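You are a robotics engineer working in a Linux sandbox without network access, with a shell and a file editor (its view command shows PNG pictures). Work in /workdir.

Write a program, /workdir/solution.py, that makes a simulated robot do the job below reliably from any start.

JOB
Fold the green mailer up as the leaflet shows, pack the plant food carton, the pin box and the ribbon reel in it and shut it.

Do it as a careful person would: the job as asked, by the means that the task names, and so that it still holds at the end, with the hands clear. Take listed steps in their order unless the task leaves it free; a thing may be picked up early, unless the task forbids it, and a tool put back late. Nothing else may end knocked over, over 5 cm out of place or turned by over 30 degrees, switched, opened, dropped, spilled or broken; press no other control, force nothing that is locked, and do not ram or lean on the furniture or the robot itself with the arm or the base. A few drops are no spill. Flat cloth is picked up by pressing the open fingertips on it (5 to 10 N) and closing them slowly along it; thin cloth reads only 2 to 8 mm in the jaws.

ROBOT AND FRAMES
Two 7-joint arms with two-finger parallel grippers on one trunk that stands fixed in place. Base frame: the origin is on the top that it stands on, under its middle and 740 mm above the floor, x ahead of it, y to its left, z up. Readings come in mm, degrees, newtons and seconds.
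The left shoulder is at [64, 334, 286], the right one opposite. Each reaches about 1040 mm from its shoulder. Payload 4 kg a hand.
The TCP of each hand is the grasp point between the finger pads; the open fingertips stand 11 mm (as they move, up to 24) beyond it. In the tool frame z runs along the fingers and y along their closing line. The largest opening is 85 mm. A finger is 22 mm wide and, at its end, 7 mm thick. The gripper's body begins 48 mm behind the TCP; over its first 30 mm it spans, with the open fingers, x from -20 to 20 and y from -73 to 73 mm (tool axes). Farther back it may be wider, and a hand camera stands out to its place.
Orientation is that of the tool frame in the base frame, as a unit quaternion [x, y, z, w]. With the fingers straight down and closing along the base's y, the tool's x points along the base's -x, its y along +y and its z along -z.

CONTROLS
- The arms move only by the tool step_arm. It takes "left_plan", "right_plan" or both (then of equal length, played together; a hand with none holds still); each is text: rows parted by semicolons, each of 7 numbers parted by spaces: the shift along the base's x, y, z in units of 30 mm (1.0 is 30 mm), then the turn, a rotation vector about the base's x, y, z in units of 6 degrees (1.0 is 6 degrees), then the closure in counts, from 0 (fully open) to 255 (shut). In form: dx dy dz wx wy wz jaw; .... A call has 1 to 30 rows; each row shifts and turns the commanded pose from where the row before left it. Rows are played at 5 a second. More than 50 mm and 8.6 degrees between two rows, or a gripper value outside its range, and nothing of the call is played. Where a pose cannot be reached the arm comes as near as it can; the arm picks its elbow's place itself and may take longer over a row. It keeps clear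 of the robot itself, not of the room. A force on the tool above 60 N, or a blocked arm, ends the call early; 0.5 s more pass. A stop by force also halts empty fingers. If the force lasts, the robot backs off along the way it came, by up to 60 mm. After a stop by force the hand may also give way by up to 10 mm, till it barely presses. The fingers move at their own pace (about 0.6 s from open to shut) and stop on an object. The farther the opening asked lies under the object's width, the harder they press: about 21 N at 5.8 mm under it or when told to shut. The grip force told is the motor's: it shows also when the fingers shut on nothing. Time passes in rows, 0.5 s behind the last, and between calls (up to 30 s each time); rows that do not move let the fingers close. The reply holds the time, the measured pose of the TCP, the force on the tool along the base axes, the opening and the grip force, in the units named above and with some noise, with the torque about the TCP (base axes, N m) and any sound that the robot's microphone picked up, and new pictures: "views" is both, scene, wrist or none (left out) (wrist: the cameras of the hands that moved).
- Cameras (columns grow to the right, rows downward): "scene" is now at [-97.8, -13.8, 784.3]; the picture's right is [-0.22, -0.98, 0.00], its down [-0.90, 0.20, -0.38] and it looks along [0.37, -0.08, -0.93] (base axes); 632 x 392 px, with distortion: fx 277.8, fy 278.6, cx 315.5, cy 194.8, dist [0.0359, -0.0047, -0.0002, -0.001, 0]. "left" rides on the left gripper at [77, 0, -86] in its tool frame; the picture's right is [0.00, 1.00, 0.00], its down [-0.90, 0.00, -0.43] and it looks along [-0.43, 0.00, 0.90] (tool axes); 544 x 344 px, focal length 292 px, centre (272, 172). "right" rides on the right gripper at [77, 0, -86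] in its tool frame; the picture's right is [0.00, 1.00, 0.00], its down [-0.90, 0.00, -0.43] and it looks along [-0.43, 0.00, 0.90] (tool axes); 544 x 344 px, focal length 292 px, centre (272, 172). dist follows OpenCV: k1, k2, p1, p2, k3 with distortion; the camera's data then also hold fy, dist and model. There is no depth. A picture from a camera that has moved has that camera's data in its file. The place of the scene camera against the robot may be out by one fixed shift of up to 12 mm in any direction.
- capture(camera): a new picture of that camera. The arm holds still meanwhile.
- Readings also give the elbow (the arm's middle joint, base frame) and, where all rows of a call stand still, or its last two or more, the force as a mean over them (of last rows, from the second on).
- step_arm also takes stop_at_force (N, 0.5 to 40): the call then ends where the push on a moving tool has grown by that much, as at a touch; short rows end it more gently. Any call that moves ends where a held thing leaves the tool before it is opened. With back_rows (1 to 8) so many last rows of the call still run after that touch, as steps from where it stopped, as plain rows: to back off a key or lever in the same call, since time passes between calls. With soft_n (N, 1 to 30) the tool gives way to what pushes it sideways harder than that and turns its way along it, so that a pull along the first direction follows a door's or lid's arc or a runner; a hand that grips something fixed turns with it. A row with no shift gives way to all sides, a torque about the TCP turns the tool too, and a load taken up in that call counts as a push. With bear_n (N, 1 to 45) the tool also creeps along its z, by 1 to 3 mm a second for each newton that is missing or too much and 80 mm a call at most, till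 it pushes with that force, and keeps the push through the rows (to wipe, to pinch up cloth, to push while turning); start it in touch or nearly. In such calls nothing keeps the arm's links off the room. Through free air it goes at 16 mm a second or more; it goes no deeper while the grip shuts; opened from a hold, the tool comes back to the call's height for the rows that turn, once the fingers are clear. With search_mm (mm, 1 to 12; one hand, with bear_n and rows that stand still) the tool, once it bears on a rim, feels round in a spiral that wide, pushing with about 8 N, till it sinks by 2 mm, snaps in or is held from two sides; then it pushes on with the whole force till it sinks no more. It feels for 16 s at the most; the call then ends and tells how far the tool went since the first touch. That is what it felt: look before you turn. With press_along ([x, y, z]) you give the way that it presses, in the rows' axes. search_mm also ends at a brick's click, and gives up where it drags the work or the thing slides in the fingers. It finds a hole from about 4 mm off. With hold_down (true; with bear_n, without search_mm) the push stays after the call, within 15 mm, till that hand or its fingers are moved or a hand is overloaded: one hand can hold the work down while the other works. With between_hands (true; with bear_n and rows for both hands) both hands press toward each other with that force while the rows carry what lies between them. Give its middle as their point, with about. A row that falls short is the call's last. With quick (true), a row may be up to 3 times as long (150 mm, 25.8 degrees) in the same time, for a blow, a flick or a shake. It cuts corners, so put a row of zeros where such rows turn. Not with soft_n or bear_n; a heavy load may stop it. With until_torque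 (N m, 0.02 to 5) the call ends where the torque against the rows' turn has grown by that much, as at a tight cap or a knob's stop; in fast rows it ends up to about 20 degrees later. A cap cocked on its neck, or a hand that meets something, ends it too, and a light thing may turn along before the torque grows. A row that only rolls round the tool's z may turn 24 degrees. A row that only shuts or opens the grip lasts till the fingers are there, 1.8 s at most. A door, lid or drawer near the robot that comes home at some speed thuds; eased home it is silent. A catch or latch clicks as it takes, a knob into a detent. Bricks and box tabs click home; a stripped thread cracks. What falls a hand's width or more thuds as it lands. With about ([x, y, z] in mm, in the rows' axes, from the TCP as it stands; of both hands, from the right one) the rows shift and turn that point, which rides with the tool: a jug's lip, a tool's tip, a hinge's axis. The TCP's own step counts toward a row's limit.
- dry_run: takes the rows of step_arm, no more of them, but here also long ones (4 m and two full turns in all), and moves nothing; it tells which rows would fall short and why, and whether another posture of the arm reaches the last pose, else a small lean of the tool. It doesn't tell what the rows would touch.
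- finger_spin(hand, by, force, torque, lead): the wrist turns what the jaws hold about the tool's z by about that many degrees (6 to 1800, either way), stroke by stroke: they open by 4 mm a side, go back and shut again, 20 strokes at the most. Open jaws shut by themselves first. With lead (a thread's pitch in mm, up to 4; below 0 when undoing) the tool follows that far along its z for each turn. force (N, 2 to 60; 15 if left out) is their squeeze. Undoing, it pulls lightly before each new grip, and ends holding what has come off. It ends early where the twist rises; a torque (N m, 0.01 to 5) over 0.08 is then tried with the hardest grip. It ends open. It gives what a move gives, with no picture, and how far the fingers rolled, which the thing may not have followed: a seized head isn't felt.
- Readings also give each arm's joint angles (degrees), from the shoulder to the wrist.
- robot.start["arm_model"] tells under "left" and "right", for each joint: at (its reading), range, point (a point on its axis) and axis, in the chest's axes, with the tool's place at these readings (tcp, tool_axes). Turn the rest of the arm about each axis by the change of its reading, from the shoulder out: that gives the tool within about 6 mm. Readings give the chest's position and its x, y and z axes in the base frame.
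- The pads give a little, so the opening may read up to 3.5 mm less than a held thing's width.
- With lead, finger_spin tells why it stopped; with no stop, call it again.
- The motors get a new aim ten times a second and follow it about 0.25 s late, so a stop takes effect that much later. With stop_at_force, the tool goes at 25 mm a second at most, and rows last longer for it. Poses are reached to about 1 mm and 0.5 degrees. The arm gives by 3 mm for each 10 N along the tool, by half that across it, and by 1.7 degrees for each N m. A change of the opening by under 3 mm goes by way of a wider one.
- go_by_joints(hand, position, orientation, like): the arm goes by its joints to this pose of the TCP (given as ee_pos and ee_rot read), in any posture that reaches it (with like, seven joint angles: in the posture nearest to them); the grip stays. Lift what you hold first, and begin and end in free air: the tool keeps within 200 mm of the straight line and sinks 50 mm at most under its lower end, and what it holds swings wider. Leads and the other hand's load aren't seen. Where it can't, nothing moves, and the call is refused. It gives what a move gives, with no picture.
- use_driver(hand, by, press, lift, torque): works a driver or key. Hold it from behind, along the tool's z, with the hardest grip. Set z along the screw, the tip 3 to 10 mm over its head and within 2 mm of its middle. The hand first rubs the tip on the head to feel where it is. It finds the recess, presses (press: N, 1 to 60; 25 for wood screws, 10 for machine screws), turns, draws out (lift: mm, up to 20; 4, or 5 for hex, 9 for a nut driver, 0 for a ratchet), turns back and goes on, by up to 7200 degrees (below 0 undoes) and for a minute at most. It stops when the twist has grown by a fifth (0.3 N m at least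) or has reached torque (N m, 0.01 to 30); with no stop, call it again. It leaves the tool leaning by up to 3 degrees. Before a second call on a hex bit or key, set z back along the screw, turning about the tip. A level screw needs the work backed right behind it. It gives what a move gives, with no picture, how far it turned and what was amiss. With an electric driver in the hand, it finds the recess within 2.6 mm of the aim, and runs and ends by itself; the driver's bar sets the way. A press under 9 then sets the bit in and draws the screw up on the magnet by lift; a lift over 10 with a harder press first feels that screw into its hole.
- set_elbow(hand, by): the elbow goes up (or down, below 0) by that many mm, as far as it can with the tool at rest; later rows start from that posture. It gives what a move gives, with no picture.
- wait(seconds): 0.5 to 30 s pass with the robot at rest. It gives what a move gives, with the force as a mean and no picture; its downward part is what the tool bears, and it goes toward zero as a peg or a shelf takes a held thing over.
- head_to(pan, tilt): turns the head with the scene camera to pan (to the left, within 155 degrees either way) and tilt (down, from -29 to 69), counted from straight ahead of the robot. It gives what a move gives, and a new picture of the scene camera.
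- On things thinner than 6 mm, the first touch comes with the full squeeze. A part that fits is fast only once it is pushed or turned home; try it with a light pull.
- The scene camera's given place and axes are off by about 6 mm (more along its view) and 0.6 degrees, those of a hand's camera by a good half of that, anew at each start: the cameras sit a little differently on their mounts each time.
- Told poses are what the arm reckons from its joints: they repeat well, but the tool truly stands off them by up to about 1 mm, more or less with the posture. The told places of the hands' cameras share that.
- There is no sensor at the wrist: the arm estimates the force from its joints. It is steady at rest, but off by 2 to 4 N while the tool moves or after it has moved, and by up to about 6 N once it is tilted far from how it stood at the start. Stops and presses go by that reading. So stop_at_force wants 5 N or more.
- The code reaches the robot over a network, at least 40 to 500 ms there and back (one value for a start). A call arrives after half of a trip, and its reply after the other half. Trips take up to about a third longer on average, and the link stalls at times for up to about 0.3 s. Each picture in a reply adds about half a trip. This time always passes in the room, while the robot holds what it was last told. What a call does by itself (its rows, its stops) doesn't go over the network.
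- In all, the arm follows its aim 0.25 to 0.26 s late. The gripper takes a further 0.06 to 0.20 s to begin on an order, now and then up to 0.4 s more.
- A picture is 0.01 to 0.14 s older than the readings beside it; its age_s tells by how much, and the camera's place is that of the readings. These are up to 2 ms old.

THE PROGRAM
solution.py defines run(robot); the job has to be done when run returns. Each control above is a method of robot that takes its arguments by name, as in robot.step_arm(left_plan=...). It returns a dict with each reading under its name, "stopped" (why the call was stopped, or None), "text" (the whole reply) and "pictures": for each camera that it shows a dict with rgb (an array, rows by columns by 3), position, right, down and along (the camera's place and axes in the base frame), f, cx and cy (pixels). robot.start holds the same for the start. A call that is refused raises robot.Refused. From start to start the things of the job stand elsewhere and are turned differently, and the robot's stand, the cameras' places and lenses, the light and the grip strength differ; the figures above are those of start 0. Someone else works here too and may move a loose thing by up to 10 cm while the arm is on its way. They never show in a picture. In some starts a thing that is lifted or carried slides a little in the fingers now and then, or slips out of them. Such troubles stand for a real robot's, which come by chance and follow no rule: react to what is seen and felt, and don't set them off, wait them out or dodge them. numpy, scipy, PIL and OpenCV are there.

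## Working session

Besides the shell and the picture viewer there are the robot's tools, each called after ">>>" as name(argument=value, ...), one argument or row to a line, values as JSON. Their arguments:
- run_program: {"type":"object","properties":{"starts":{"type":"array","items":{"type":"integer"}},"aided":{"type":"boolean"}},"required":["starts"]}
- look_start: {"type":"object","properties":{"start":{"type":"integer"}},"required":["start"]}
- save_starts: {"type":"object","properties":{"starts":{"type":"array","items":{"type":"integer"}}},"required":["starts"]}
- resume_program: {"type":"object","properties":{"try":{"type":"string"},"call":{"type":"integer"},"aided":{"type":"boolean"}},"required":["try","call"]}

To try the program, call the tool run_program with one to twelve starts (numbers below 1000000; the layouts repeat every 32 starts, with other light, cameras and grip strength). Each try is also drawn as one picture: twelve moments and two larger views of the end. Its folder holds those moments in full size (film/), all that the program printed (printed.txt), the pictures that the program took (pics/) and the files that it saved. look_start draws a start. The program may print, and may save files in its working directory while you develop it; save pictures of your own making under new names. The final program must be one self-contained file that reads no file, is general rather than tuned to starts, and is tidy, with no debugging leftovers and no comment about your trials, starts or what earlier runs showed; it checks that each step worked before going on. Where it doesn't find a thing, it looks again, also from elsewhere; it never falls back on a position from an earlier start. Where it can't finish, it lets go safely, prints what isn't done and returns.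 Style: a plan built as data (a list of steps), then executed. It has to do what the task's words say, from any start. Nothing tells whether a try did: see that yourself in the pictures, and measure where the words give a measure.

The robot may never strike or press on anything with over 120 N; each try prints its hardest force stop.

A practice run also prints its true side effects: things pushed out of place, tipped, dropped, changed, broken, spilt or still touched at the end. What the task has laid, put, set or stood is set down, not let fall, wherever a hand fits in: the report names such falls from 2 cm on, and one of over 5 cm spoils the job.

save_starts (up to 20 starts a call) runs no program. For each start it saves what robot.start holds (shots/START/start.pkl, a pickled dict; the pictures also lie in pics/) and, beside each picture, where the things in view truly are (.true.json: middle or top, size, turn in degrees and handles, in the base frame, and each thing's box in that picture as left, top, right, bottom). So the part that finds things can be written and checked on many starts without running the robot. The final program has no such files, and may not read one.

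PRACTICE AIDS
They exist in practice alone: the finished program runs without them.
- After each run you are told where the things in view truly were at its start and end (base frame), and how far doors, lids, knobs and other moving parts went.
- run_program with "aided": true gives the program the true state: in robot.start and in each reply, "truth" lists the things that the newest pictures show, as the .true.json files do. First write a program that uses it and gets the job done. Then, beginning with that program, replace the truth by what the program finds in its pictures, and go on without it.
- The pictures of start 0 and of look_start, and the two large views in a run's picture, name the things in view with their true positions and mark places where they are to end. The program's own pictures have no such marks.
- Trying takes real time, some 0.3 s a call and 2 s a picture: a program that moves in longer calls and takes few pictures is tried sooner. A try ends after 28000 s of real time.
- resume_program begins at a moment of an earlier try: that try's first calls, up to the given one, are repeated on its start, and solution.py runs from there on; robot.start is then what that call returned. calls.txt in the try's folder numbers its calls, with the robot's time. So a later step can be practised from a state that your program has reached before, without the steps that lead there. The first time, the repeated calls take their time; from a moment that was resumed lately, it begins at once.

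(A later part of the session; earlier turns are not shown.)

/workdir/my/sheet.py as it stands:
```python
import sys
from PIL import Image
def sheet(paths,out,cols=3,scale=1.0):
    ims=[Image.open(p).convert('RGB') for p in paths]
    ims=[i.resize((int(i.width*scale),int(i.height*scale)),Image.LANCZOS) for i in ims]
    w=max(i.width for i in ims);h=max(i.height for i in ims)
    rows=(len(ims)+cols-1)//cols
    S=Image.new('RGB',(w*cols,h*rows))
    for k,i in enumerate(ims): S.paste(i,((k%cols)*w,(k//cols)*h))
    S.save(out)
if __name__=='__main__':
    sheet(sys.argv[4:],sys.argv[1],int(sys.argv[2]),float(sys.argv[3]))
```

View /tmp/s.png

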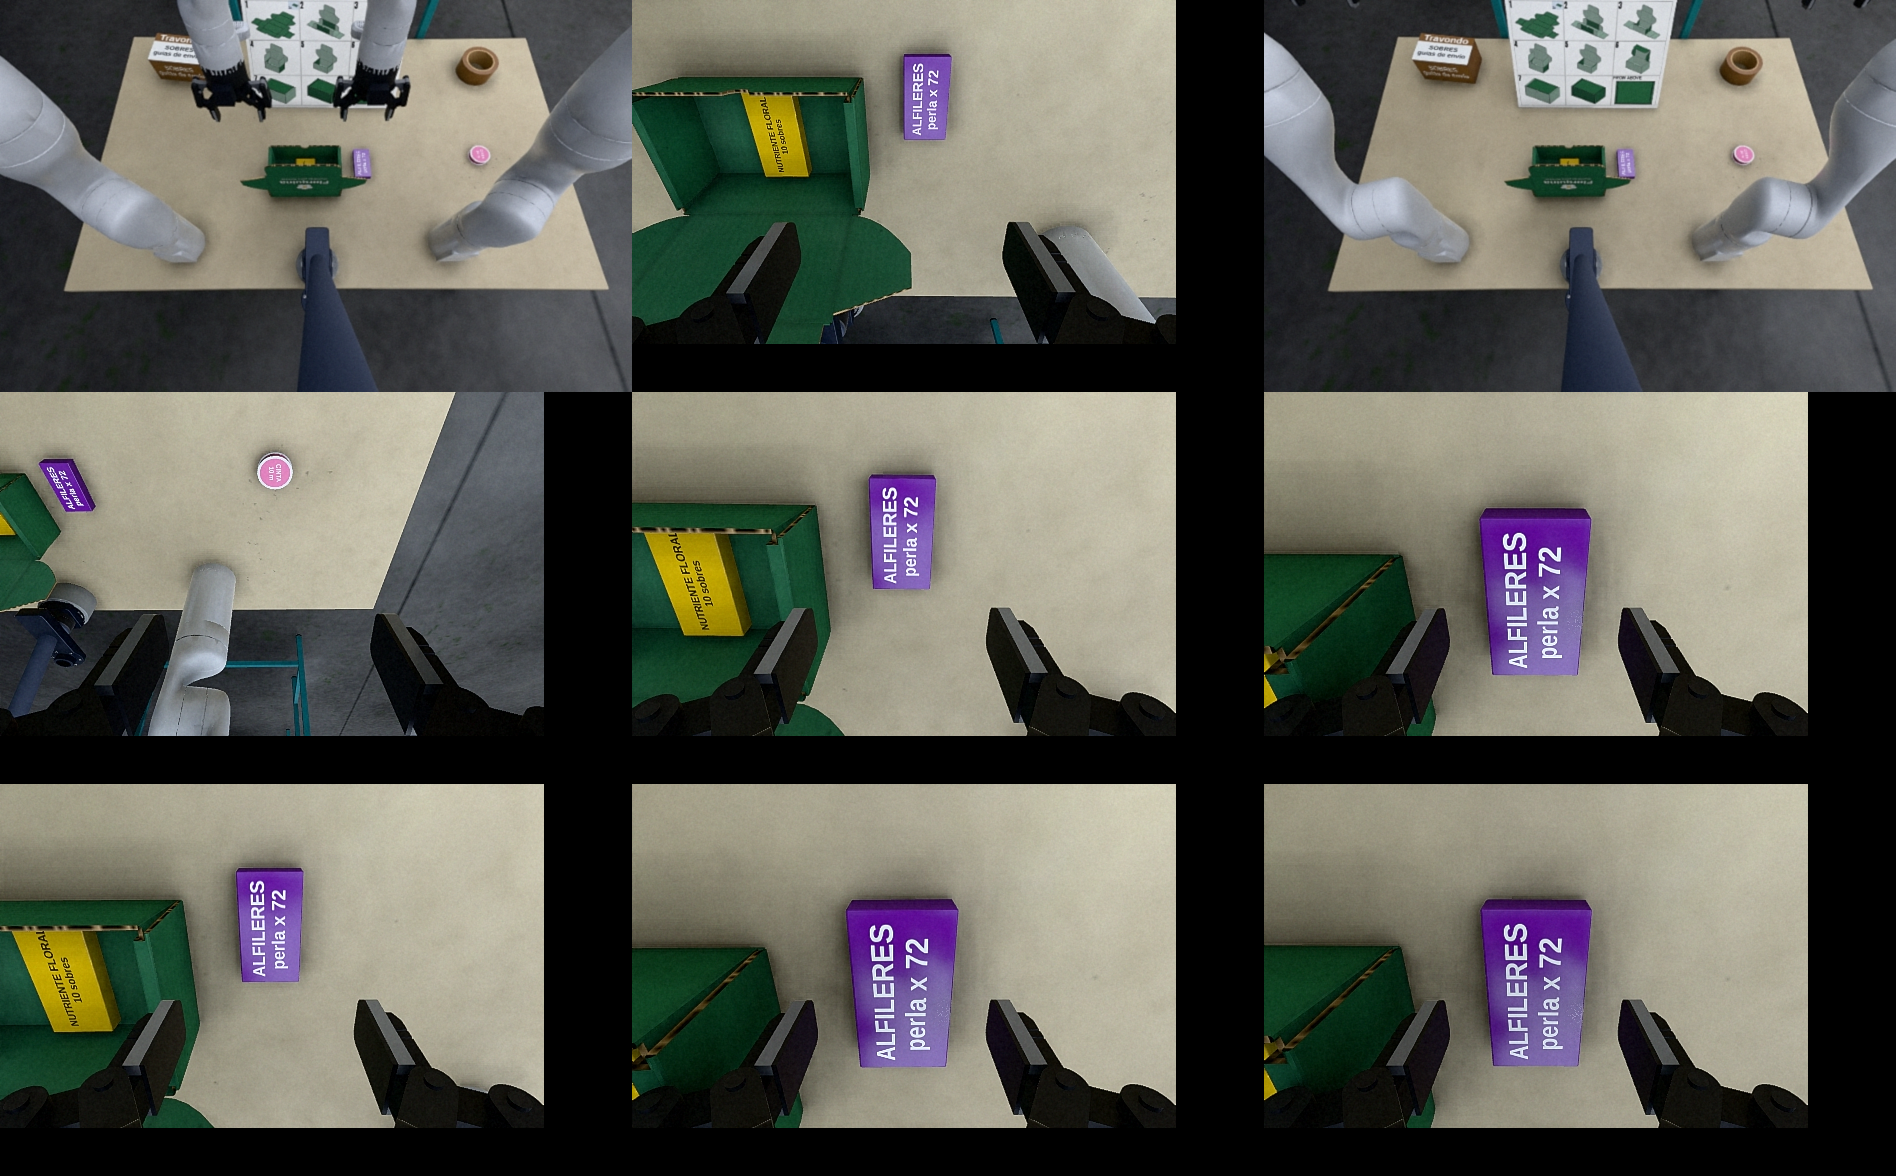

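```bash
cd /workdir; cat my/src/f_room.py
```

```text
# ---------------------------------------------------------------- the bench, and ways about it

CELL = 10
GROUND = np.moveaxis(np.mgrid[-500:1200:CELL, -1000:1000:CELL, 0:1][..., 0], 0, -1).astype(float)


def on_plan(plan, points):
    """What a plan of the ground says at these points."""
    cells = np.rint((points[..., :2] - GROUND[0, 0, :2]) / CELL)
    return plan[tuple(np.moveaxis(np.clip(cells, 0, np.array(plan.shape) - 1).astype(int), -1, 0))]


def distance_plan(mask):
    """How far each cell lies from a region (below 0: within it)."""
    if not mask.any():
        return np.full(mask.shape, 1e3)
    outside, inside = ndimage.distance_transform_edt(~mask), ndimage.distance_transform_edt(mask)
    return CELL * np.where(mask, 0.5 - inside, outside - 0.5)


def convex(mask):
    outline = cv2.convexHull(cv2.findNonZero(np.uint8(mask)))
    return cv2.fillConvexPoly(np.zeros(mask.shape, np.uint8), outline, 1) > 0


class Room:
    """The bench top, the things on it that are not part of the job, and the frame behind them."""

    def __init__(self, views, blank_place):
        labels = np.array([np.where(view.hidden(GROUND, 20, PEDESTALS), UNKNOWN, view.label_at(GROUND))
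                           for view in views])
        bare = ndimage.binary_opening((labels == TABLE).any(axis=0), iterations=2)
        pieces = ndimage.label(bare)[0]
        if not bare[norm(GROUND) < 700].any():
            raise Trouble("the bench is not in view")
        top = convex(np.isin(pieces, pieces[bare & (norm(GROUND) < 700)]))
        near = norm(GROUND[..., :2] - blank_place[:2]) < 330
        bare[near] |= BLANK.margin(to_local(blank_place, GROUND[near])) > -12
        other = (labels == CLUTTER).any(axis=0) & top & ~bare
        pieces, count = ndimage.label(ndimage.binary_dilation(other, iterations=12, mask=top & ~bare))
        height = np.zeros(top.shape)
        for piece in (other & (pieces == n + 1) for n in range(count)):
            if piece.sum() > 40 and distance_plan(convex(piece)).min() < -20:
                height = np.maximum(height, self.heights(convex(piece) & ~bare, blank_place))
        self.within, self.clear = -distance_plan(top), distance_plan(height > 0)
        self.points = np.vstack([GROUND[height > z] + UP * z for z in range(0, 280, 14)])
        self.tree = cKDTree(self.points)
        self.back = self.back_edge(top, height > 0)

    def nearness(self, balls):
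        """By how much, summed over the poses, an arm's balls miss giving the things a wide berth."""
        free = self.tree.query(balls[..., :3], distance_upper_bound=100)[0] - balls[..., 3]
        return shortfall(free.min(axis=1), 45).sum()

    @staticmethod
    def heights(piece, blank_place):
        """A large thing is taken for a board that leans back from its edge that faces the blank."""
        if piece.sum() < 400:
            return 100.0 * piece
        corners = cv2.approxPolyDP(cv2.convexHull(np.float32(GROUND[piece][:, :2])), 15, True)[:, 0]
        ends = np.stack([corners, np.roll(corners, -1, axis=0)], axis=1)
        first, last = ends[np.linalg.det(ends - blank_place[:2]).argmin()]
        along, depth, _ = np.moveaxis(to_local(vec(*first, bearing(*(last - first)[::-1])), GROUND), -1, 0)
        beyond_ends = np.maximum(-along, along - norm(last - first))
        board = (depth > 0) & (depth < 210) & (beyond_ends < 8 + depth / 8)
        return np.clip(10 + 1.35 * depth, 10, 280) * (piece | board)

    @staticmethod
    def back_edge(top, taken):
        """The outward normal and the offset of the long edge at which the other things stand."""
        corners = cv2.boxPoints(cv2.minAreaRect(np.float32(GROUND[top][:, :2])))
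        normal = unit(vec(*min(corners[1] - corners[0], corners[2] - corners[1], key=norm), 0))
        if not taken.any():
            return normal, np.inf
        normal *= np.sign(normal @ (GROUND[taken].mean(axis=0) - GROUND[top].mean(axis=0)))
        return normal, (GROUND[top] @ normal).max()


class Space:
    """What one arm has to keep clear of: the room, some more points, and the other arm's balls."""

    def __init__(self, room, side, things=(), other_arm=None):
        self.room, self.side, self.other_arm = room, side, other_arm
        self.tree = cKDTree(np.vstack([room.points, *things]))

    def cost(self, ways, ease=1.0):
        """For each waypoint: nought if the arm can be there, else by how much it cannot.
        ease weighs the arm's own limits against touching things."""
        arm = Arm(self.side, ways)
        balls = arm.balls()
        centres, radii = balls[..., :3], balls[..., 3]
        normal, offset = self.room.back
        free = np.minimum(self.tree.query(centres, distance_upper_bound=70)[0], offset - 10 - centres @ normal)
        strain, free = arm.strain(), (free - radii).min(axis=1)
        cost = ease * (strain + 10 * shortfall(8, strain)) + shortfall(free, 8) + 4 * shortfall(free, -4)
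        return cost if self.other_arm is None else cost + shortfall(gap(balls, self.other_arm), 15)

    def posture(self, way):
        """Joint angles for a waypoint: the elbow up, or turned a little away from a frame that is near."""
        arm, shoulder = Arm(self.side, [way]), SHOULDER[self.side]
        normal, offset = self.room.back
        if offset - arm.elbow[0] @ normal < 260:
            away = 12 * np.sign(np.cross(normal, arm.wrist[0] - shoulder)[2])
            arm = Arm(self.side, [way], shoulder + about_z(away) @ (arm.elbow[0] - shoulder))
        return arm.joints()[0]

    def flight(self, start, goal, roll=0.0):
        """The cost and the waypoints of the clearest of some arcs round the shoulder from one
        waypoint to another; roll is about how far the wrist is wound up at the start."""
        first, last = to_polar(self.side, start), to_polar(self.side, goal)
        first[5] = roll + wrap(first[5] - roll)
        part = np.linspace(0, 1, 3 + int(max(norm(goal.tip - start.tip) / 45, abs(last[5] - first[5]) / 16)))
        options = []
        for lift, arch, pull in itertools.product((-1000, 0, 60, 130, 220), (0, 120), (0, -70, 70, -140)):
            polar = first + part[:, None] * (last - first)
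            polar[:, 2] = np.maximum(polar[:, 2], max(first[2], last[2]) + lift)
            polar[:, 1:3] += vec(pull, arch) * np.sin(np.pi * part)[:, None]
            rising, sinking = (np.linspace(a, b, int(abs(b[2] - a[2]) / 45 + 0.99) + 1)[1:]
                               for a, b in ((first, polar[0]), (polar[-1], last)))
            polar = np.vstack([rising, polar[1:], sinking])
            widths = np.linspace(start.width, goal.width, len(polar))
            path = [from_polar(self.side, row, goal.but(width=width)) for row, width in zip(polar, widths)]
            cost, nearness = self.cost(path, 0.25).sum(), self.room.nearness(Arm(self.side, path).balls())
            options.append((cost + nearness / 8 + path_length(path) / 45, cost, path))
            if cost + nearness == 0:
                break
        return min(options, key=lambda option: option[0])[1:]


def best_place(room, nominal, card, work):
    """The place near a nominal one that has room for these points of the card and for
    work = {side: waypoints}, with the bench under every fingertip that goes down to it."""
    spaces = {side: Space(room, side) for side in work}
    low = np.array([way.tip for ways in work.values() for way in ways if way.tip[2] < 6] + [np.zeros(3)])

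    def cost(place):
        points = to_base(place, card)
        raised = np.c_[points, np.where(points[:, 2] > 15, 0, -1e3)]
        return (sum(spaces[side].cost([way.at(place) for way in ways]).max() for side, ways in work.items())
                + shortfall(on_plan(room.clear, points), 10).max() + 3 * shortfall(gap(raised, TRUNK), 12)
                + 2 * shortfall(on_plan(room.within, to_base(place, low)), 5).max()
                + 0.1 * norm((place - nominal) * vec(1, 1, 3)))

    def improved(place):
        steps = [vec(*step) * vec(1, 1, 0.4) for step in itertools.product((0, -1, 1), repeat=3)]
        for size in (32, 32, 16, 16, 8, 8, 4):
            place = min((place + size * step for step in steps), key=cost)
        return place

    best = improved(nominal) if cost(nominal) else nominal
    if cost(best) > 20:
        best = min(best, *(improved(nominal + vec(0, 0, yaw)) for yaw in (-22, 22)), key=cost)
    return best


class Route:
    """The best ways to slide the flat blank to a goal, from everywhere on a grid."""

    MIDDLE = vec(0, 52, 0)
    OUTLINE = BLANK.edge_point[BLANK.edge_is_cut][::3]
    STEP = vec(20, 20, 15)

    def __init__(self, room, goal):
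        self.room = room
        grid = np.moveaxis(np.mgrid[-9:20, -32:33, 0:24], 0, -1)
        self.nodes = self.centred(goal) + grid.reshape(-1, 3) * self.STEP
        index = np.arange(len(self.nodes)).reshape(grid.shape[:3])
        toll = np.concatenate([self.toll(nodes) for nodes in np.array_split(self.nodes, 20)])
        tails = np.concatenate([np.roll(index, step, (0, 1, 2)).ravel()
                                for step in list(itertools.product((-1, 0, 1), repeat=3))[:13]])
        heads = np.tile(index.ravel(), 13)
        weights = self.length(self.nodes[heads] - self.nodes[tails]) * (2 + toll[heads] + toll[tails])
        self.onward = dijkstra(sparse.csr_matrix((weights, (heads, tails))), False, index[9, 32, 0], True)[1]

    @classmethod
    def centred(cls, place, sign=1):
        """The place of the blank's middle; with sign -1, the other way round."""
        return vec(*to_base(place, sign * cls.MIDDLE)[:2], place[2])

    @staticmethod
    def length(change):
        return np.hypot(norm(change[..., :2]), 3.5 * wrap(change[..., 2]))

    def toll(self, nodes):
        turned = (self.OUTLINE - self.MIDDLE) @ turn(nodes[:, 2:] * UP).transpose(0, 2, 1)
        return (0.3 * shortfall(on_plan(self.room.clear, nodes[:, None] + turned), 25).max(axis=1)
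                + 0.05 * shortfall(np.minimum(on_plan(self.room.within, nodes) - 30, nodes[:, 0]), 130))

    def onward_from(self, place):
        """The places of the blank from here to the goal."""
        node, path = self.length(self.nodes - self.centred(place)).argmin(), []
        while node >= 0:
            path.append(self.centred(self.nodes[node], -1))
            node = self.onward[node]
        return path

    def stops(self, place):
        """The places on the way that one straight stroke can reach, the farthest first."""
        here, nodes = self.centred(place), np.array([self.centred(stop) for stop in self.onward_from(place)])
        nodes[:, 2] = here[2] + wrap(nodes[:, 2] - here[2])
        allowed = np.maximum.accumulate(self.toll(np.vstack([here, nodes])))[1:] + 2
        straight = [node for node, limit in zip(nodes[2:], allowed[2:])
                    if self.length(node - here) < 185 and self.toll(np.linspace(here, node, 6)).max() < limit]
        return [self.centred(node, -1) for node in straight[::-1] + [nodes[:2][-1]]]


def drag_stroke(spaces, place, goal):
    """Paths for two fingertips that drag the blank to a goal, and what is amiss with them.
    The tips slip on the card, so they have to shift and turn farther than it does."""
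    axes = turn([0, 25, 0]) @ hanging(0)
    spots = BLANK.face_point[BLANK.margin(BLANK.face_point) > 18]
    pairs = np.random.default_rng(0).choice(spots, (6000, 2))
    pairs = pairs[(abs(norm(pairs[:, 0] - pairs[:, 1]) - 215) < 60)
                  & (to_base(goal, pairs[:, 0] - pairs[:, 1])[:, 1] > goal[1])]
    start, end = to_base(place, pairs), to_base(goal, pairs)
    middle = start.mean(axis=1, keepdims=True)
    parts = np.linspace(0, 1, 5)
    tips = np.array([middle + part / 0.8 * (end.mean(axis=1, keepdims=True) - middle)
                     + (start - middle) @ about_z(part / 0.55 * (goal[2] - place[2])).T for part in parts])
    tips[..., 2] = 3 + extent(axes, UP)
    amiss = sum(shortfall(BLANK.margin(to_local(place + part * (goal - place), at.reshape(-1, 3))), 20)
                for part, at in zip(parts, tips)).reshape(-1, 2).sum(axis=1)
    amiss += shortfall(on_plan(spaces[1].room.within, tips), 15).max(axis=(0, 2))
    amiss += 0.2 * shortfall(tips[:, :, 0, 1] - tips[:, :, 1, 1], 110).max(axis=0)
    for n, side in enumerate(HAND):
        cells, cell = np.unique(np.rint(tips[:, :, n].reshape(-1, 3) / CELL), axis=0, return_inverse=True)
        amiss += spaces[side].cost([Way(tip, axes) for tip in cells * CELL])[cell].reshape(5, -1).max(axis=0)
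    effort = 0.02 * norm(tips[-1] - tips[0]).max(axis=1) + 0.01 * norm(pairs.mean(axis=1) - Route.MIDDLE)
    options = []
    for pair in np.argsort(amiss + effort)[:150]:
        paths = {side: [Way(tip, axes) for tip in tips[:, pair, n]] for n, side in enumerate(HAND)}
        crowding = shortfall(gap(*(Arm(side, paths[side]).balls() for side in HAND)), 12).max()
        options.append((amiss[pair] + crowding + effort[pair], amiss[pair] + crowding, paths))
    return min(options, key=lambda option: option[0])[1:]
```

```bash
cd /workdir; cat my/src/a_base.py my/src/b_arm.py
```

```text
"""Fold the green mailer, pack the carton, the pin box and the reel in it, and shut it.

Lengths are in mm, angles in degrees and forces in newtons. The mailer's own frame has
its origin under the middle of its floor, Y toward the lid and Z up. The mailer is worked
on with its lid toward the robot, so side +1 (its +X) is the left hand's and side -1 the
right hand's; a hand is named by its side.
"""
import itertools
from collections import namedtuple
from contextlib import suppress
from copy import deepcopy
from functools import partial

import cv2
import numpy as np
from scipy import ndimage, sparse
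from scipy.sparse.csgraph import dijkstra
from scipy.spatial import cKDTree
from scipy.spatial.transform import Rotation

HAND = {1: "left", -1: "right"}
UP = np.array([0.0, 0.0, 1.0])


class Trouble(Exception):
    """A step cannot go on as planned."""


# ---------------------------------------------------------------- geometry

def vec(*values):
    return np.array(values, float)


def norm(v):
    return np.linalg.norm(v, axis=-1)


def unit(v):
    v = np.asarray(v, float)
    return v / np.maximum(norm(v), 1e-9)[..., None]


def dot(a, b):
    return np.sum(a * b, axis=-1)


def sind(angle):
    return np.sin(np.radians(angle))


def cosd(angle):
    return np.cos(np.radians(angle))


def bearing(y, x):
    return np.degrees(np.arctan2(y, x))


def wrap(angle, period=360):
    return (angle + period / 2) % period - period / 2


def turn(rotation_vector):
    return Rotation.from_rotvec(rotation_vector, degrees=True).as_matrix()


def turn_between(old, new):
    return Rotation.from_matrix(new @ old.T).as_rotvec(degrees=True)


def about_z(angle):
    return np.array([[cosd(angle), -sind(angle), 0], [sind(angle), cosd(angle), 0], [0, 0, 1]])


def apply(rotations, points):
    return np.einsum("...ij,...j->...i", rotations, points)


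def to_base(place, points):
    """Base coordinates of points given in a frame that lies at place = (x, y, yaw)."""
    return np.asarray(points, float) @ about_z(place[2]).T + vec(place[0], place[1], 0)


def to_local(place, points):
    return (np.asarray(points, float) - vec(place[0], place[1], 0)) @ about_z(place[2])


def shortfall(value, least):
    return np.maximum(least - value, 0)


class Way(namedtuple("Way", "tip axes width rows squeeze", defaults=(0, 1, False))):
    """A waypoint: the point between the fingers' ends, the tool's axes (as columns), the
    opening, the least number of rows to get there, and whether the jaws are told to shut."""

    @property
    def tcp(self):
        return self.tip - self.axes[:, 2] * finger_overhang(self.width)

    def distance(self, other):
        return norm(self.tip - other.tip) + norm(turn_between(self.axes, other.axes)) + abs(self.width - other.width)

    def but(self, **changes):
        return self._replace(**{"rows": 1, **changes})

    def shifted(self, x=0.0, y=0.0, z=0.0, **changes):
        return self.but(tip=self.tip + vec(x, y, z), **changes)

    def backed(self, distance, **changes):
        return self.but(tip=self.tip - distance * self.axes[:, 2], **changes)

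    def at(self, place):
        return self._replace(tip=to_base(place, self.tip), axes=about_z(place[2]) @ self.axes)

    def seen_from(self, place):
        return self._replace(tip=to_local(place, self.tip), axes=about_z(-place[2]) @ self.axes)


def path_length(ways):
    return norm(np.diff([way.tip for way in ways], axis=0)).sum()


def place_under(way, local):
    """The place of the frame in which a waypoint is the local one."""
    yaw = bearing(*(way.axes @ local.axes.T)[1::-1, 0])
    return vec(*(way.tip - about_z(yaw) @ local.tip)[:2], yaw)


def finger_overhang(width):
    """How far the fingers' ends stand beyond the TCP at this opening."""
    return np.sqrt(57.15 ** 2 - (np.clip(width, 0, 85) / 2 - 5) ** 2) - 32.1


def hanging(camera_bearing):
    """Axes of a tool that points straight down and has its camera toward this bearing."""
    return about_z(camera_bearing) @ np.diag([1.0, -1.0, -1.0])


def leaning(front=0.0, side=0.0, camera_bearing=-90.0):
    """Tool axes in the mailer's frame; the wrist leans toward its front and its +X."""
    return turn([0, side, 0]) @ turn([front, 0, 0]) @ hanging(camera_bearing)


# ---------------------------------------------------------------- the robot's body

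SHOULDER = {side: vec(60, 330 * side, 285.6) for side in HAND}
UPPER_ARM, FOREARM, WRIST_TO_TCP = 420.8, 314.3, 309.4
MAST = np.array([(32, 0, 108, 48)] + [(25 - 0.24 * z, 0, z, 28) for z in range(150, 700, 35)], float)
PEDESTALS = np.array([(0, 0, 25, 54), (0, 0, 70, 48)]
                     + [(60, 330 * side, z, 52) for side in HAND for z in range(30, 320, 40)], float)
TRUNK = np.vstack([MAST, PEDESTALS])
UPPER_ARM_ROOM = {side: np.array([(60, 330 * side, z, 66) for z in range(290, 460, 40)], float) for side in HAND}


def gap(balls, others):
    """The least clearance between two sets of balls (x, y, z, radius), for each pose."""
    a, b = balls[..., :, None, :], others[..., None, :, :]
    return (norm(a[..., :3] - b[..., :3]) - a[..., 3] - b[..., 3]).min(axis=(-1, -2))


class Arm:
    """One arm at each of some waypoints, its elbow up or as near as can be to a given place."""

    # Balls in the tool's frame: x, y, z, radius, and how y follows half the opening.
    GRIPPER = np.array(
        [(0, k * y, z, r, k * follows) for k in (1, -1) for y, z, r, follows in
         ((4, 8, 12, 1), (7, -9, 14, 1), (18, -29, 18, 1), (34, -46, 20, 0.5), (48, -66, 22, 0))]
        + [(0, 0, -60, 28, 0), (72, 0, -98, 26, 0), (55, 25, -165, 25, 0), (55, -25, -165, 25, 0)]
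        + [(0, 0, -z, 42, 0) for z in range(105, 316, 35)], float)
    LOAD = np.array([(x, 0, 8, 26, 0) for x in (-32, 32)], float)

    def __init__(self, side, ways, elbow=None):
        self.side = side
        self.shape = np.vstack([self.GRIPPER, self.LOAD]) if ways[0].squeeze else self.GRIPPER
        self.axes = np.array([way.axes for way in ways])
        self.width = np.array([way.width for way in ways], float)
        self.along = self.axes[:, :, 2]
        self.tcp = np.array([way.tip for way in ways]) - self.along * finger_overhang(self.width)[:, None]
        self.wrist = self.tcp - WRIST_TO_TCP * self.along
        self.span = norm(self.wrist - SHOULDER[side])
        out = unit(self.wrist - SHOULDER[side])
        toward = UP if elbow is None else elbow - SHOULDER[side]
        up = unit(toward - out * dot(out, toward)[:, None])
        cos = np.clip((UPPER_ARM ** 2 + self.span ** 2 - FOREARM ** 2)
                      / (2 * UPPER_ARM * self.span), -0.999, 0.999)[:, None]
        self.elbow = SHOULDER[side] + UPPER_ARM * (cos * out + np.sqrt(1 - cos ** 2) * up)

    def hand_balls(self):
        local = np.repeat(self.shape[None, :, :4], len(self.tcp), axis=0)
        local[:, :, 1] += self.shape[:, 4] * self.width[:, None] / 2
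        local[:, :, :3] = self.tcp[:, None] + local[:, :, :3] @ self.axes.transpose(0, 2, 1)
        return local

    def balls(self):
        links = np.concatenate([np.linspace(self.wrist, self.elbow, 8, axis=1),
                                np.linspace(self.elbow, SHOULDER[self.side], 9, axis=1)], axis=1)
        links = np.concatenate([links, np.full(links.shape[:2] + (1,), 48.0)], axis=2)
        return np.concatenate([self.hand_balls(), links], axis=1)

    def joints(self):
        """The joint angles: each is the angle between the axes of the joints on either side of it."""
        links = [UP, unit(self.elbow - SHOULDER[self.side]), unit(self.wrist - self.elbow), self.along]
        shoulder, elbow, wrist = (unit(np.cross(a, b)) for a, b in zip(links, links[1:]))
        shoulder *= np.sign(dot(shoulder, elbow))[:, None]
        axes = [vec(0, 1, 0), UP, shoulder, links[1], elbow, links[2], wrist, links[3], -self.axes[:, :, 1]]
        angles = [bearing(dot(np.cross(a, c), b), dot(a, c)) for a, b, c in zip(axes, axes[1:], axes[2:])]
        return np.transpose(angles) * vec(-self.side, 1, self.side, 1, self.side, 1, self.side)

    def strain(self):
        """Zero where the pose is within reach and clear of the trunk, else by how much it is not."""
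        twist, bend, roll = self.joints().T[4:]
        return (shortfall(self.span, 255) + shortfall(715, self.span)
                + shortfall(norm((self.wrist - SHOULDER[self.side])[:, :2]), 150)
                + shortfall(bend, 10) + shortfall(112, bend)
                + shortfall(100, abs(twist)) + shortfall(155, abs(roll))
                + shortfall(gap(self.balls()[:, :-11], np.vstack([TRUNK, UPPER_ARM_ROOM[-self.side]])), 10))


def to_polar(side, way):
    """The wrist's bearing and distance from the shoulder, the tip's height, the tool's lean and its roll."""
    wrist = way.tip - (WRIST_TO_TCP + 20) * way.axes[:, 2] - SHOULDER[side]
    azimuth = bearing(wrist[1], wrist[0])
    lean = unit(np.cross(way.axes[:, 2], UP)) * np.degrees(np.arccos(np.clip(-way.axes[2, 2], -1, 1)))
    heading = bearing(*(turn(-lean) @ way.axes)[1::-1, 0])
    return vec(azimuth, norm(wrist[:2]), way.tip[2], *(lean @ about_z(heading))[:2], wrap(heading - azimuth))


def from_polar(side, polar, like):
    azimuth, distance, height, lean_x, lean_y, roll = polar
    axes = about_z(azimuth + roll) @ turn([lean_x, lean_y, 0]) @ hanging(0)
    tip = SHOULDER[side] + distance * vec(cosd(azimuth), sind(azimuth), 0) + (WRIST_TO_TCP + 20) * axes[:, 2]
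    return like.but(tip=vec(tip[0], tip[1], height), axes=axes)


class Rig:
    """Plays waypoints (base frame) on the robot and keeps track of where each hand is aimed."""

    ROW_MM, ROW_DEGREES, MAX_ROWS = 30.0, 7.0, 30
    NEWTONS_PER_MM = 2.6

    def __init__(self, robot):
        self.robot = robot
        self.reply = robot.start
        self.aim = {side: self.measured(side) for side in HAND}
        self.clicks = 0

    def reading(self, side, name):
        return np.array(self.reply[f"{HAND[side]}_{name}"], float)

    def measured(self, side):
        axes = Rotation.from_quat(self.reading(side, "ee_rot")).as_matrix()
        width = float(np.clip(self.reading(side, "grip_width"), 0, 85))
        return Way(self.reading(side, "ee_pos") + axes[:, 2] * finger_overhang(width), axes, width)

    def body(self, side):
        return Arm(side, [self.measured(side)], self.reading(side, "elbow")).balls()[0]

    def roll(self, side):
        return -side * self.reading(side, "joint angles")[6]

    def resync(self, side):
        """Take the measured pose for the aim; the jaws keep their order."""
        now, aim = self.measured(side), self.aim[side]
        self.aim[side] = aim.but(tip=now.tcp + now.axes[:, 2] * finger_overhang(aim.width), axes=now.axes)

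    def trim(self, side):
        """In free air a hand is where it is aimed, so the reckoned aim is drawn toward the reading."""
        aim, now = self.aim[side], self.measured(side)
        self.aim[side] = aim.but(tip=aim.tip + 0.4 * (now.tcp - aim.tcp),
                                 axes=turn(0.4 * turn_between(aim.axes, now.axes)) @ aim.axes)

    def call(self, control, **arguments):
        try:
            reply = getattr(self.robot, control)(**arguments)
        except self.robot.Refused as refusal:
            raise Trouble(f"{control} was refused: {refusal}") from refusal
        self.reply = {**self.reply, **reply}
        self.clicks += str(reply.get("heard")).count("click")
        return reply

    def rows(self, start, ways, pace):
        """The waypoints cut into steps that fit a row."""
        steps = []
        for way in ways:
            shift, rotation = way.tcp - start.tcp, turn_between(start.axes, way.axes)
            count = max(way.rows, int(np.ceil(max(norm(shift) / (self.ROW_MM * pace),
                                                  norm(rotation) / min(self.ROW_DEGREES * pace, 8.3)))))
            for part in np.arange(1, count + 1) / count:
                axes = turn(rotation * part) @ start.axes
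                width = start.width + (way.width - start.width) * part
                tip = start.tcp + shift * part + axes[:, 2] * finger_overhang(width)
                steps.append(Way(tip, axes, width, 1, way.squeeze))
            start = way
        return steps

    def plan_text(self, side, steps):
        rows = []
        for last, step in zip([self.aim[side]] + steps, steps):
            numbers = [*(step.tcp - last.tcp) / 30, *turn_between(last.axes, step.axes) / 6]
            jaw = 255 if step.squeeze else np.clip(255 - 3 * step.width, 0, 255)
            rows.append(" ".join(f"{number:.4f}" for number in numbers) + f" {jaw:.0f}")
        return ";".join(rows)

    def in_step(self, paths, pace):
        """The rows of paths = {side: waypoints}; the hand that is done first waits."""
        steps = {side: self.rows(self.aim[side], ways, pace) for side, ways in paths.items()}
        count = max(map(len, steps.values()))
        return {side: rows + rows[-1:] * (count - len(rows)) for side, rows in steps.items()}

    def crowding(self, paths, pace):
        """By how much the arms would come too near each other on these paths."""
        return shortfall(gap(*(Arm(side, rows).balls() for side, rows in self.in_step(paths, pace).items())), 5).max()

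    def move(self, paths, pace=1.0, touch=None, resumes=8):
        """Move the hands along paths = {side: waypoints}. With touch (a force), stop where
        something is met. Gives whether the move ran to its end."""
        steps = self.in_step(paths, pace)
        for first in range(0, max(map(len, steps.values())), self.MAX_ROWS):
            part = {side: rows[first:first + self.MAX_ROWS] for side, rows in steps.items()}
            plans = {f"{HAND[side]}_plan": self.plan_text(side, rows) for side, rows in part.items()}
            reply = self.call("step_arm", **plans, **({"stop_at_force": touch} if touch else {}))
            self.aim.update({side: rows[-1] for side, rows in part.items()})
            if reply["stopped"]:
                left_over = {side: rows[first:] for side, rows in steps.items()}
                return self.after_stop(reply, left_over, pace, touch, resumes)
            if any("out of reach" in key for key in reply):
                for side in paths:
                    self.resync(side)
                raise Trouble("a pose was out of reach")
        return True

    def after_stop(self, reply, steps, pace, touch, resumes):
        """A stop takes both hands' aims back to where they are. Card that slips out from between
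        open fingers is no reason to halt: such a move goes on, unless a click tells that it has done its work."""
        reason, paths = reply["stopped"], {side: [aim] for side, aim in self.aim.items() if side not in steps}
        for side in HAND:
            self.resync(side)
        if "left the tool" in reason and not any(self.aim[side].squeeze for side in HAND):
            row = int(reason.split("row ")[1].split()[0]) if "row " in reason else self.MAX_ROWS
            if resumes > 0 and "click" not in str(reply.get("heard")):
                paths.update({side: rows[row:] or rows[-1:] for side, rows in steps.items()})
            return not paths or resumes < 0 or self.move(paths, pace, touch, resumes - 1)
        if touch and "as was asked" in reason:
            return False
        raise Trouble(reason)

    def can_reach(self, side, strokes):
        """Whether the robot itself finds that the hand can go along these strokes."""
        most = self.MAX_ROWS // len(strokes)
        some = [ways[n] for ways in strokes for n in np.unique(np.linspace(0, len(ways) - 1, most).astype(int))]
        return "fall short" not in self.call("dry_run", **{f"{HAND[side]}_plan": self.plan_text(side, some)})["text"]

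    def take_posture(self, side, joints):
        """Rows let the elbow stray. Swing it to these joint angles, by steps so small that the hand keeps still."""
        now, aim = self.reading(side, "joint angles"), self.aim[side]
        if abs(joints[0] - now[0]) < 11:
            return
        with suppress(Trouble):
            for like in np.linspace(now, joints, 2 + int(abs(joints - now).max() / 30))[1:]:
                if self.call("go_by_joints", hand=HAND[side], position=aim.tcp.tolist(), like=like.tolist(),
                             orientation=Rotation.from_matrix(aim.axes).as_quat().tolist())["stopped"]:
                    return self.resync(side)

    def pinch_lightly(self, side, width, force):
        """Set the jaws so that they close to under this width with less than this force."""
        for _ in range(5):
            too_hard, too_wide = self.reading(side, "gripper_force") - force, self.reading(side, "grip_width") - width
            if max(too_hard, too_wide) < 0:
                return
            change = np.clip(too_hard / 6, 0, 0.7) + 1 / 3 if too_hard >= 0 else -np.clip(too_wide, 0, 0.7) - 1 / 3
            self.move({side: [self.aim[side].but(width=self.aim[side].width + change, rows=3)]})

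    def press(self, side, force):
        """Bear down with this force on what the hand rests on."""
        for _ in range(3):
            missing = force - self.reading(side, "wrist_force")[2]
            if abs(missing) < 4:
                return
            sink = np.clip(missing / self.NEWTONS_PER_MM, -5, 5)
            self.move({side: [self.aim[side].shifted(z=-sink, rows=2)]})
```

```bash
cd /workdir; cat my/load.py; cat my/build.py; ls my; sed -n 1,127p my/src/c_model.py; grep -n "def find_good" -B2 -A45 my/src/d_vision.py
```

```text
import glob,pickle,json,sys,os
exec(''.join(open(f).read() for f in sorted(glob.glob('/workdir/my/src/*.py'))))
np.set_printoptions(precision=1,suppress=True,linewidth=170)
def way_of(r,side):
    h=HAND[side]; A=Rotation.from_quat(r[h+'_ee_rot']).as_matrix(); w=float(np.clip(r[h+'_grip_width'],0,85))
    return Way(np.array(r[h+'_ee_pos'])+A[:,2]*finger_overhang(w),A,w)
"""build.py final | dev|truth [LAST|+n] [run:step ...] [x=file]"""
import sys,glob,pickle,zlib,base64
src=''.join(open(f).read() for f in sorted(glob.glob('/workdir/my/src/*.py')))
if sys.argv[1] in('dev','truth'):
    last=sys.argv[2] if len(sys.argv)>2 else '99'; res={}; extra=''
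    for a in sys.argv[3:]:
        if a.startswith('x='): extra+=open('/workdir/'+a[2:]).read(); continue
        r,k=a.split(':'); d=pickle.load(open(f'/workdir/runs/{r}/state.pkl','rb')); s=pickle.loads(d['states'][int(k)])
        t=[float(l.split()[1]) for l in open(f'/workdir/runs/{r}/calls.txt') if l.split()[0]==str(s['n'])][0]
        res[t]=base64.b85encode(zlib.compress(pickle.dumps((int(k),s,d['common'])))).decode(); print('resume',r,'at call',s['n'],'t',t)
    src+=f'\nTRUTH={sys.argv[1]=="truth"}\nLAST={last!r}\nRES={res!r}\n'+open('/workdir/my/dev.py').read()+extra
open('/workdir/solution.py','w').write(src); print(len(src.splitlines()),'lines')
a.png
ang.py
b.png
build.py
chk.sh
col.py
d1.py
dev.py
e1.py
e2.py
e3.py
ed.py
fake.py
final_056.py
final_067.py
geom.py
ik.py
l5.sh
last.sh
lay.py
lg.sh
lib0.py
load.py
mk.sh
ops0.py
ortho.py
replay.py
sheet.py
sim.py
src
st.py
t1.py
t10.py
t11.py
t12.py
t13.py
t14.py
t15.py
t16.py
t2.py
t3.py
t4.py
t5.py
t6.py
t7.py
t8.py
t9.py
tab.py
x1.py
x2.py
x3.py
x4.py
x5.py
x6.py
# ---------------------------------------------------------------- the things' shapes

UNKNOWN, TABLE, GREEN, YELLOW, PURPLE, PINK, FLOOR, CLUTTER = range(8)

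Panel = namedtuple("Panel", "parent hinge out outline")


def part(side, name):
    return f"{HAND[side]} {name}"


def mirrored(*half):
    return list(half) + [(-x, y) for x, y in reversed(half)]


def side_panels(s):
    """The panels on one side, as they lie in the flat blank."""
    def strip(x0, x1, y0, y1):
        return [(x0, -y0), (x1, -y1), (x1, y1), (x0, y0)]

    ear = [(90, 59.5), (140, 59.5), (140, 107), (118, 121), (90, 123)]
    wing = [(82, 129), (102, 134), (122, 149), (141, 173), (141, 205), (82, 227)]
    panels = {
        "front ear": ("front wall", 90, [(x, -y) for x, y in ear]),
        "back ear": ("back wall", 90, ear),
        "outer wall": ("floor", 93.2, strip(93.2, 162.2, 56.5, 56.5)),
        "wall top": (part(s, "outer wall"), 162.2, strip(162.2, 169.2, 52.5, 52.5)),
        "inner wall": (part(s, "wall top"), 169.2, strip(169.2, 235, 52.5, 50)),
        "wing": ("lid", 82, wing)}
    return {part(s, name): Panel(parent, (s * x, 0), (s, 0), [(s * u, v) for u, v in outline])
            for name, (parent, x, outline) in panels.items()}


PANELS = {
    "floor": Panel(None, (0, 0), (0, 1), mirrored((93.2, -56.5), (93.2, 56.5))),
    "front wall": Panel("floor", (0, -56.5), (0, -1), mirrored((90, -125.5), (90, -56.5))),
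    "back wall": Panel("floor", (0, 56.5), (0, 1), mirrored((90, 56.5), (90, 125.6))),
    "lid": Panel("back wall", (0, 125.6), (0, 1), mirrored((82, 125.6), (82, 235.2))),
    "tuck": Panel("lid", (0, 235.2), (0, 1), mirrored((77, 235.2), (77, 281), (72, 292), (61, 297))),
    **side_panels(1), **side_panels(-1)}
INDEX = {name: i for i, name in enumerate(PANELS)}


class Blank:
    """Tables of the flat blank: its hinges, the bounds of its panels, and points on edges and faces."""

    def __init__(self):
        self.hinges = np.array([(*panel.hinge, 1.5) for panel in PANELS.values()])
        self.axes = np.cross([(*panel.out, 0) for panel in PANELS.values()], UP)
        self.carried_by = np.eye(len(PANELS), dtype=bool)
        self.bounds = np.tile(vec(0, 0, 1e3), (len(PANELS), 8, 1))
        edges = []
        for i, panel in enumerate(PANELS.values()):
            if panel.parent:
                self.carried_by[i] |= self.carried_by[INDEX[panel.parent]]
            corners = np.array(panel.outline, float)
            for k, (a, b) in enumerate(zip(corners, np.roll(corners, -1, axis=0))):
                out = unit(vec(b[1] - a[1], a[0] - b[0]))
                out *= np.sign(out @ (a - corners.mean(axis=0)))
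                self.bounds[i, k] = (*out, out @ a)
                count = int(norm(b - a) / 7.5)
                edges += [(i, *(a + (b - a) * (n + 0.5) / count), 1.5, *out, 0) for n in range(count)]
        edges = np.array(edges)
        self.edge_panel, self.edge_point, self.edge_out = edges[:, 0].astype(int), edges[:, 1:4], edges[:, 4:]
        self.edge_is_cut = self.depth(self.edge_point + self.edge_out).max(axis=1) < 0
        grid = np.mgrid[-230:231:20, -117:297:18, 3:4].reshape(3, -1).T.astype(float)
        self.face_point = grid[self.depth(grid).max(axis=1) >= 0]
        self.face_panel = self.depth(self.face_point).argmax(axis=1)

    def depth(self, points):
        """How far each point lies within each panel; points may be given for each panel."""
        points = points.reshape(len(points), -1, 1, 3)
        return (self.bounds[..., 2] - points[..., 0] * self.bounds[..., 0]
                - points[..., 1] * self.bounds[..., 1]).min(axis=-1)

    def margin(self, points):
        """How far each point lies within the blank's outline (below 0: outside it)."""
        distance = norm(points[:, None, :2] - self.edge_point[self.edge_is_cut, :2]).min(axis=1)
        return np.where(self.depth(points).max(axis=1) >= 0, distance, -distance)


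BLANK = Blank()


class Mailer:
    """Where the mailer lies, how far each crease is folded, and how sure each of those angles is."""

    def __init__(self, place=(0, 0, 0), folds=()):
        self.place = vec(*place)
        self.angles = vec(*(dict(folds).get(name, 0) for name in PANELS))
        self.doubt = np.full(len(PANELS), 0.3)
        self.doubt[INDEX["floor"]] = 0.01

    def __getitem__(self, name):
        return self.angles[INDEX[name]]

    def expect(self, name, angle, doubt=5.0):
        self.angles[INDEX[name]], self.doubt[INDEX[name]] = angle, doubt

    def frames(self):
        """Each panel's rotation and shift, from the flat blank into the base frame."""
        folds = turn(BLANK.axes * self.angles[:, None])
        rotations, shifts = [about_z(self.place[2])], [vec(*self.place[:2], 0)]
        for panel, fold, hinge in list(zip(PANELS.values(), folds, BLANK.hinges))[1:]:
            rotation, shift = rotations[INDEX[panel.parent]], shifts[INDEX[panel.parent]]
            rotations.append(rotation @ fold)
            shifts.append(shift + rotation @ (hinge - fold @ hinge))
        return np.array(rotations), np.array(shifts)

    def surface(self):
        """Points on its faces and along its cut edges."""
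        rotations, shifts = self.frames()
        panel = np.concatenate([BLANK.face_panel, BLANK.edge_panel[BLANK.edge_is_cut]])
        points = np.vstack([BLANK.face_point, BLANK.edge_point[BLANK.edge_is_cut]])
        return apply(rotations[panel], points) + shifts[panel]


def range_to_card(frames, eye, points):
    """How far from the eye the ray through each point first meets a panel."""
    rotations, shifts = frames
    origin = apply(rotations.transpose(0, 2, 1), eye - shifts)
    rays = np.einsum("pji,nj->npi", rotations, unit(points - eye))
    reach = (1.5 - origin[:, 2]) / np.where(abs(rays[..., 2]) < 1e-6, 1e-6, rays[..., 2])
    hit = (reach > 0) & (BLANK.depth(origin + rays * reach[..., None]) > -0.5)
    return np.where(hit, reach, np.inf).min(axis=1)


211-
212-
213:def find_good(good, views, centre, span):
214-    """The place of a good that lies flat on the bench within span mm of a centre, or None."""
215-    place = search_colour(views, good.colour, good.top(), centre, span, [0] if good.is_round else range(0, 180, 10))
216-    rim, rim_out = good.rim()
217-    for reach in (16, 12, 9, 6, 5, 5):
218-        normal, pull, found = np.diag(vec(30, 30, 30) ** -2), np.zeros(3), []
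219-        for view in views:
220-            point, level_out = to_base(place, rim), rim_out @ about_z(place[2]).T
221-            if not good.is_round:
222-                point[dot(level_out, view.eye - point) > 0, 2] = 0
223-            out = unit(np.cross(np.cross(UP, level_out), point - view.eye))
224-            out *= np.sign(dot(out, level_out))[:, None]
225-            keep = view.within(view.project(point), 6) & ~view.hidden(point)
226-            scale, shift, seen = view.colour_ends(good.colour, point[keep], out[keep], reach)
227-            slopes = np.hstack([out[:, :2], np.radians(np.cross(point - vec(*place[:2], 0), out)[:, 2:])])[keep]
228-            weight = edge_weights(scale, shift, reach) * seen
229-            normal += slopes.T @ (slopes * weight[:, None])
230-            pull += slopes.T @ (weight * shift)
231-            found.append(seen.sum() / len(rim))
232-        place = place + np.linalg.solve(normal, pull)
233-    covered = max((view.label_at(to_base(place, good.top())) == good.colour).mean() for view in views)
234-    return place if max(found) > 0.6 and covered > 0.35 else None
235-
236-
```

```bash
cd /workdir; for d in runs/06[78]_*; do echo "== $d"; cat $d/printed.txt | cut -c1-150; done; f=""; for d in runs/068_*; do f="$f $(ls $d/pics/*left*.png | tail -1)"; done; python3 my/sheet.py /tmp/e.png 4 0.8 $f
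```

```text
== runs/067_start3297
The mailer is folded, packed and shut.
== runs/067_start3301
make room on the bench: stopped in row 18 (left hand): the held thing left the tool; the commanded pose is now the measured one
The mailer is folded, packed and shut.
== runs/067_start3317
The mailer is folded, packed and shut.
== runs/067_start3318
The mailer is folded, packed and shut.
== runs/067_start3320
The mailer is folded, packed and shut.
== runs/067_start3321
The mailer is folded, packed and shut.
== runs/067_start3322
The mailer is folded, packed and shut.
== runs/067_start3323
The mailer is folded, packed and shut.
== runs/067_start3324
make room on the bench: stopped in row 13 (right hand): the held thing left the tool; the commanded pose is now the measured one
The mailer is folded, packed and shut.
== runs/067_start3325
The mailer is folded, packed and shut.
== runs/067_start3326
pack the ribbon reel: stopped in row 8 (left hand): the held thing left the tool; the commanded pose is now the measured one
The mailer is folded, packed and shut.
== runs/067_start3327
The mailer is folded, packed and shut.
== runs/068_start3328
The mailer is folded, packed and shut.
== runs/068_start3330
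The mailer is folded, packed and shut.
== runs/068_start3331
The mailer is folded, packed and shut.
== runs/068_start3332
The mailer is folded, packed and shut.
== runs/068_start3334
make room on the bench: stopped in row 9 (right hand): the held thing left the tool; the commanded pose is now the measured one
make room on the bench: stopped in row 7 (right hand): the held thing left the tool; the commanded pose is now the measured one
The mailer is folded, packed and shut.
== runs/068_start3335
pack the plant food carton: stopped in row 17 (left hand): the held thing left the tool; the commanded pose is now the measured one
The mailer is folded, packed and shut.
== runs/068_start3336
The mailer is folded, packed and shut.
== runs/068_start3337
fold the back wall up: the back wall did not come up
The mailer is folded, packed and shut.
== runs/068_start3338
make room on the bench: the hand could not get at the pin box
The mailer is folded, packed and shut.
== runs/068_start3339
The mailer is folded, packed and shut.
== runs/068_start3345
The mailer is folded, packed and shut.
== runs/068_start3350
make room on the bench: stopped in row 17 (left hand): the held thing left the tool; the commanded pose is now the measured one
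pack the pin box: stopped in row 22 (right hand): the held thing left the tool; the commanded pose is now the measured one
pack the pin box: a finger landed on the pin box
pack the pin box: a finger landed on the pin box
pack the pin box: a finger landed on the pin box
Not done: pack the pin box; pack the ribbon reel; fold the first wing in; fold the second wing in; press the side walls home; fold the tuck flap; shut
```

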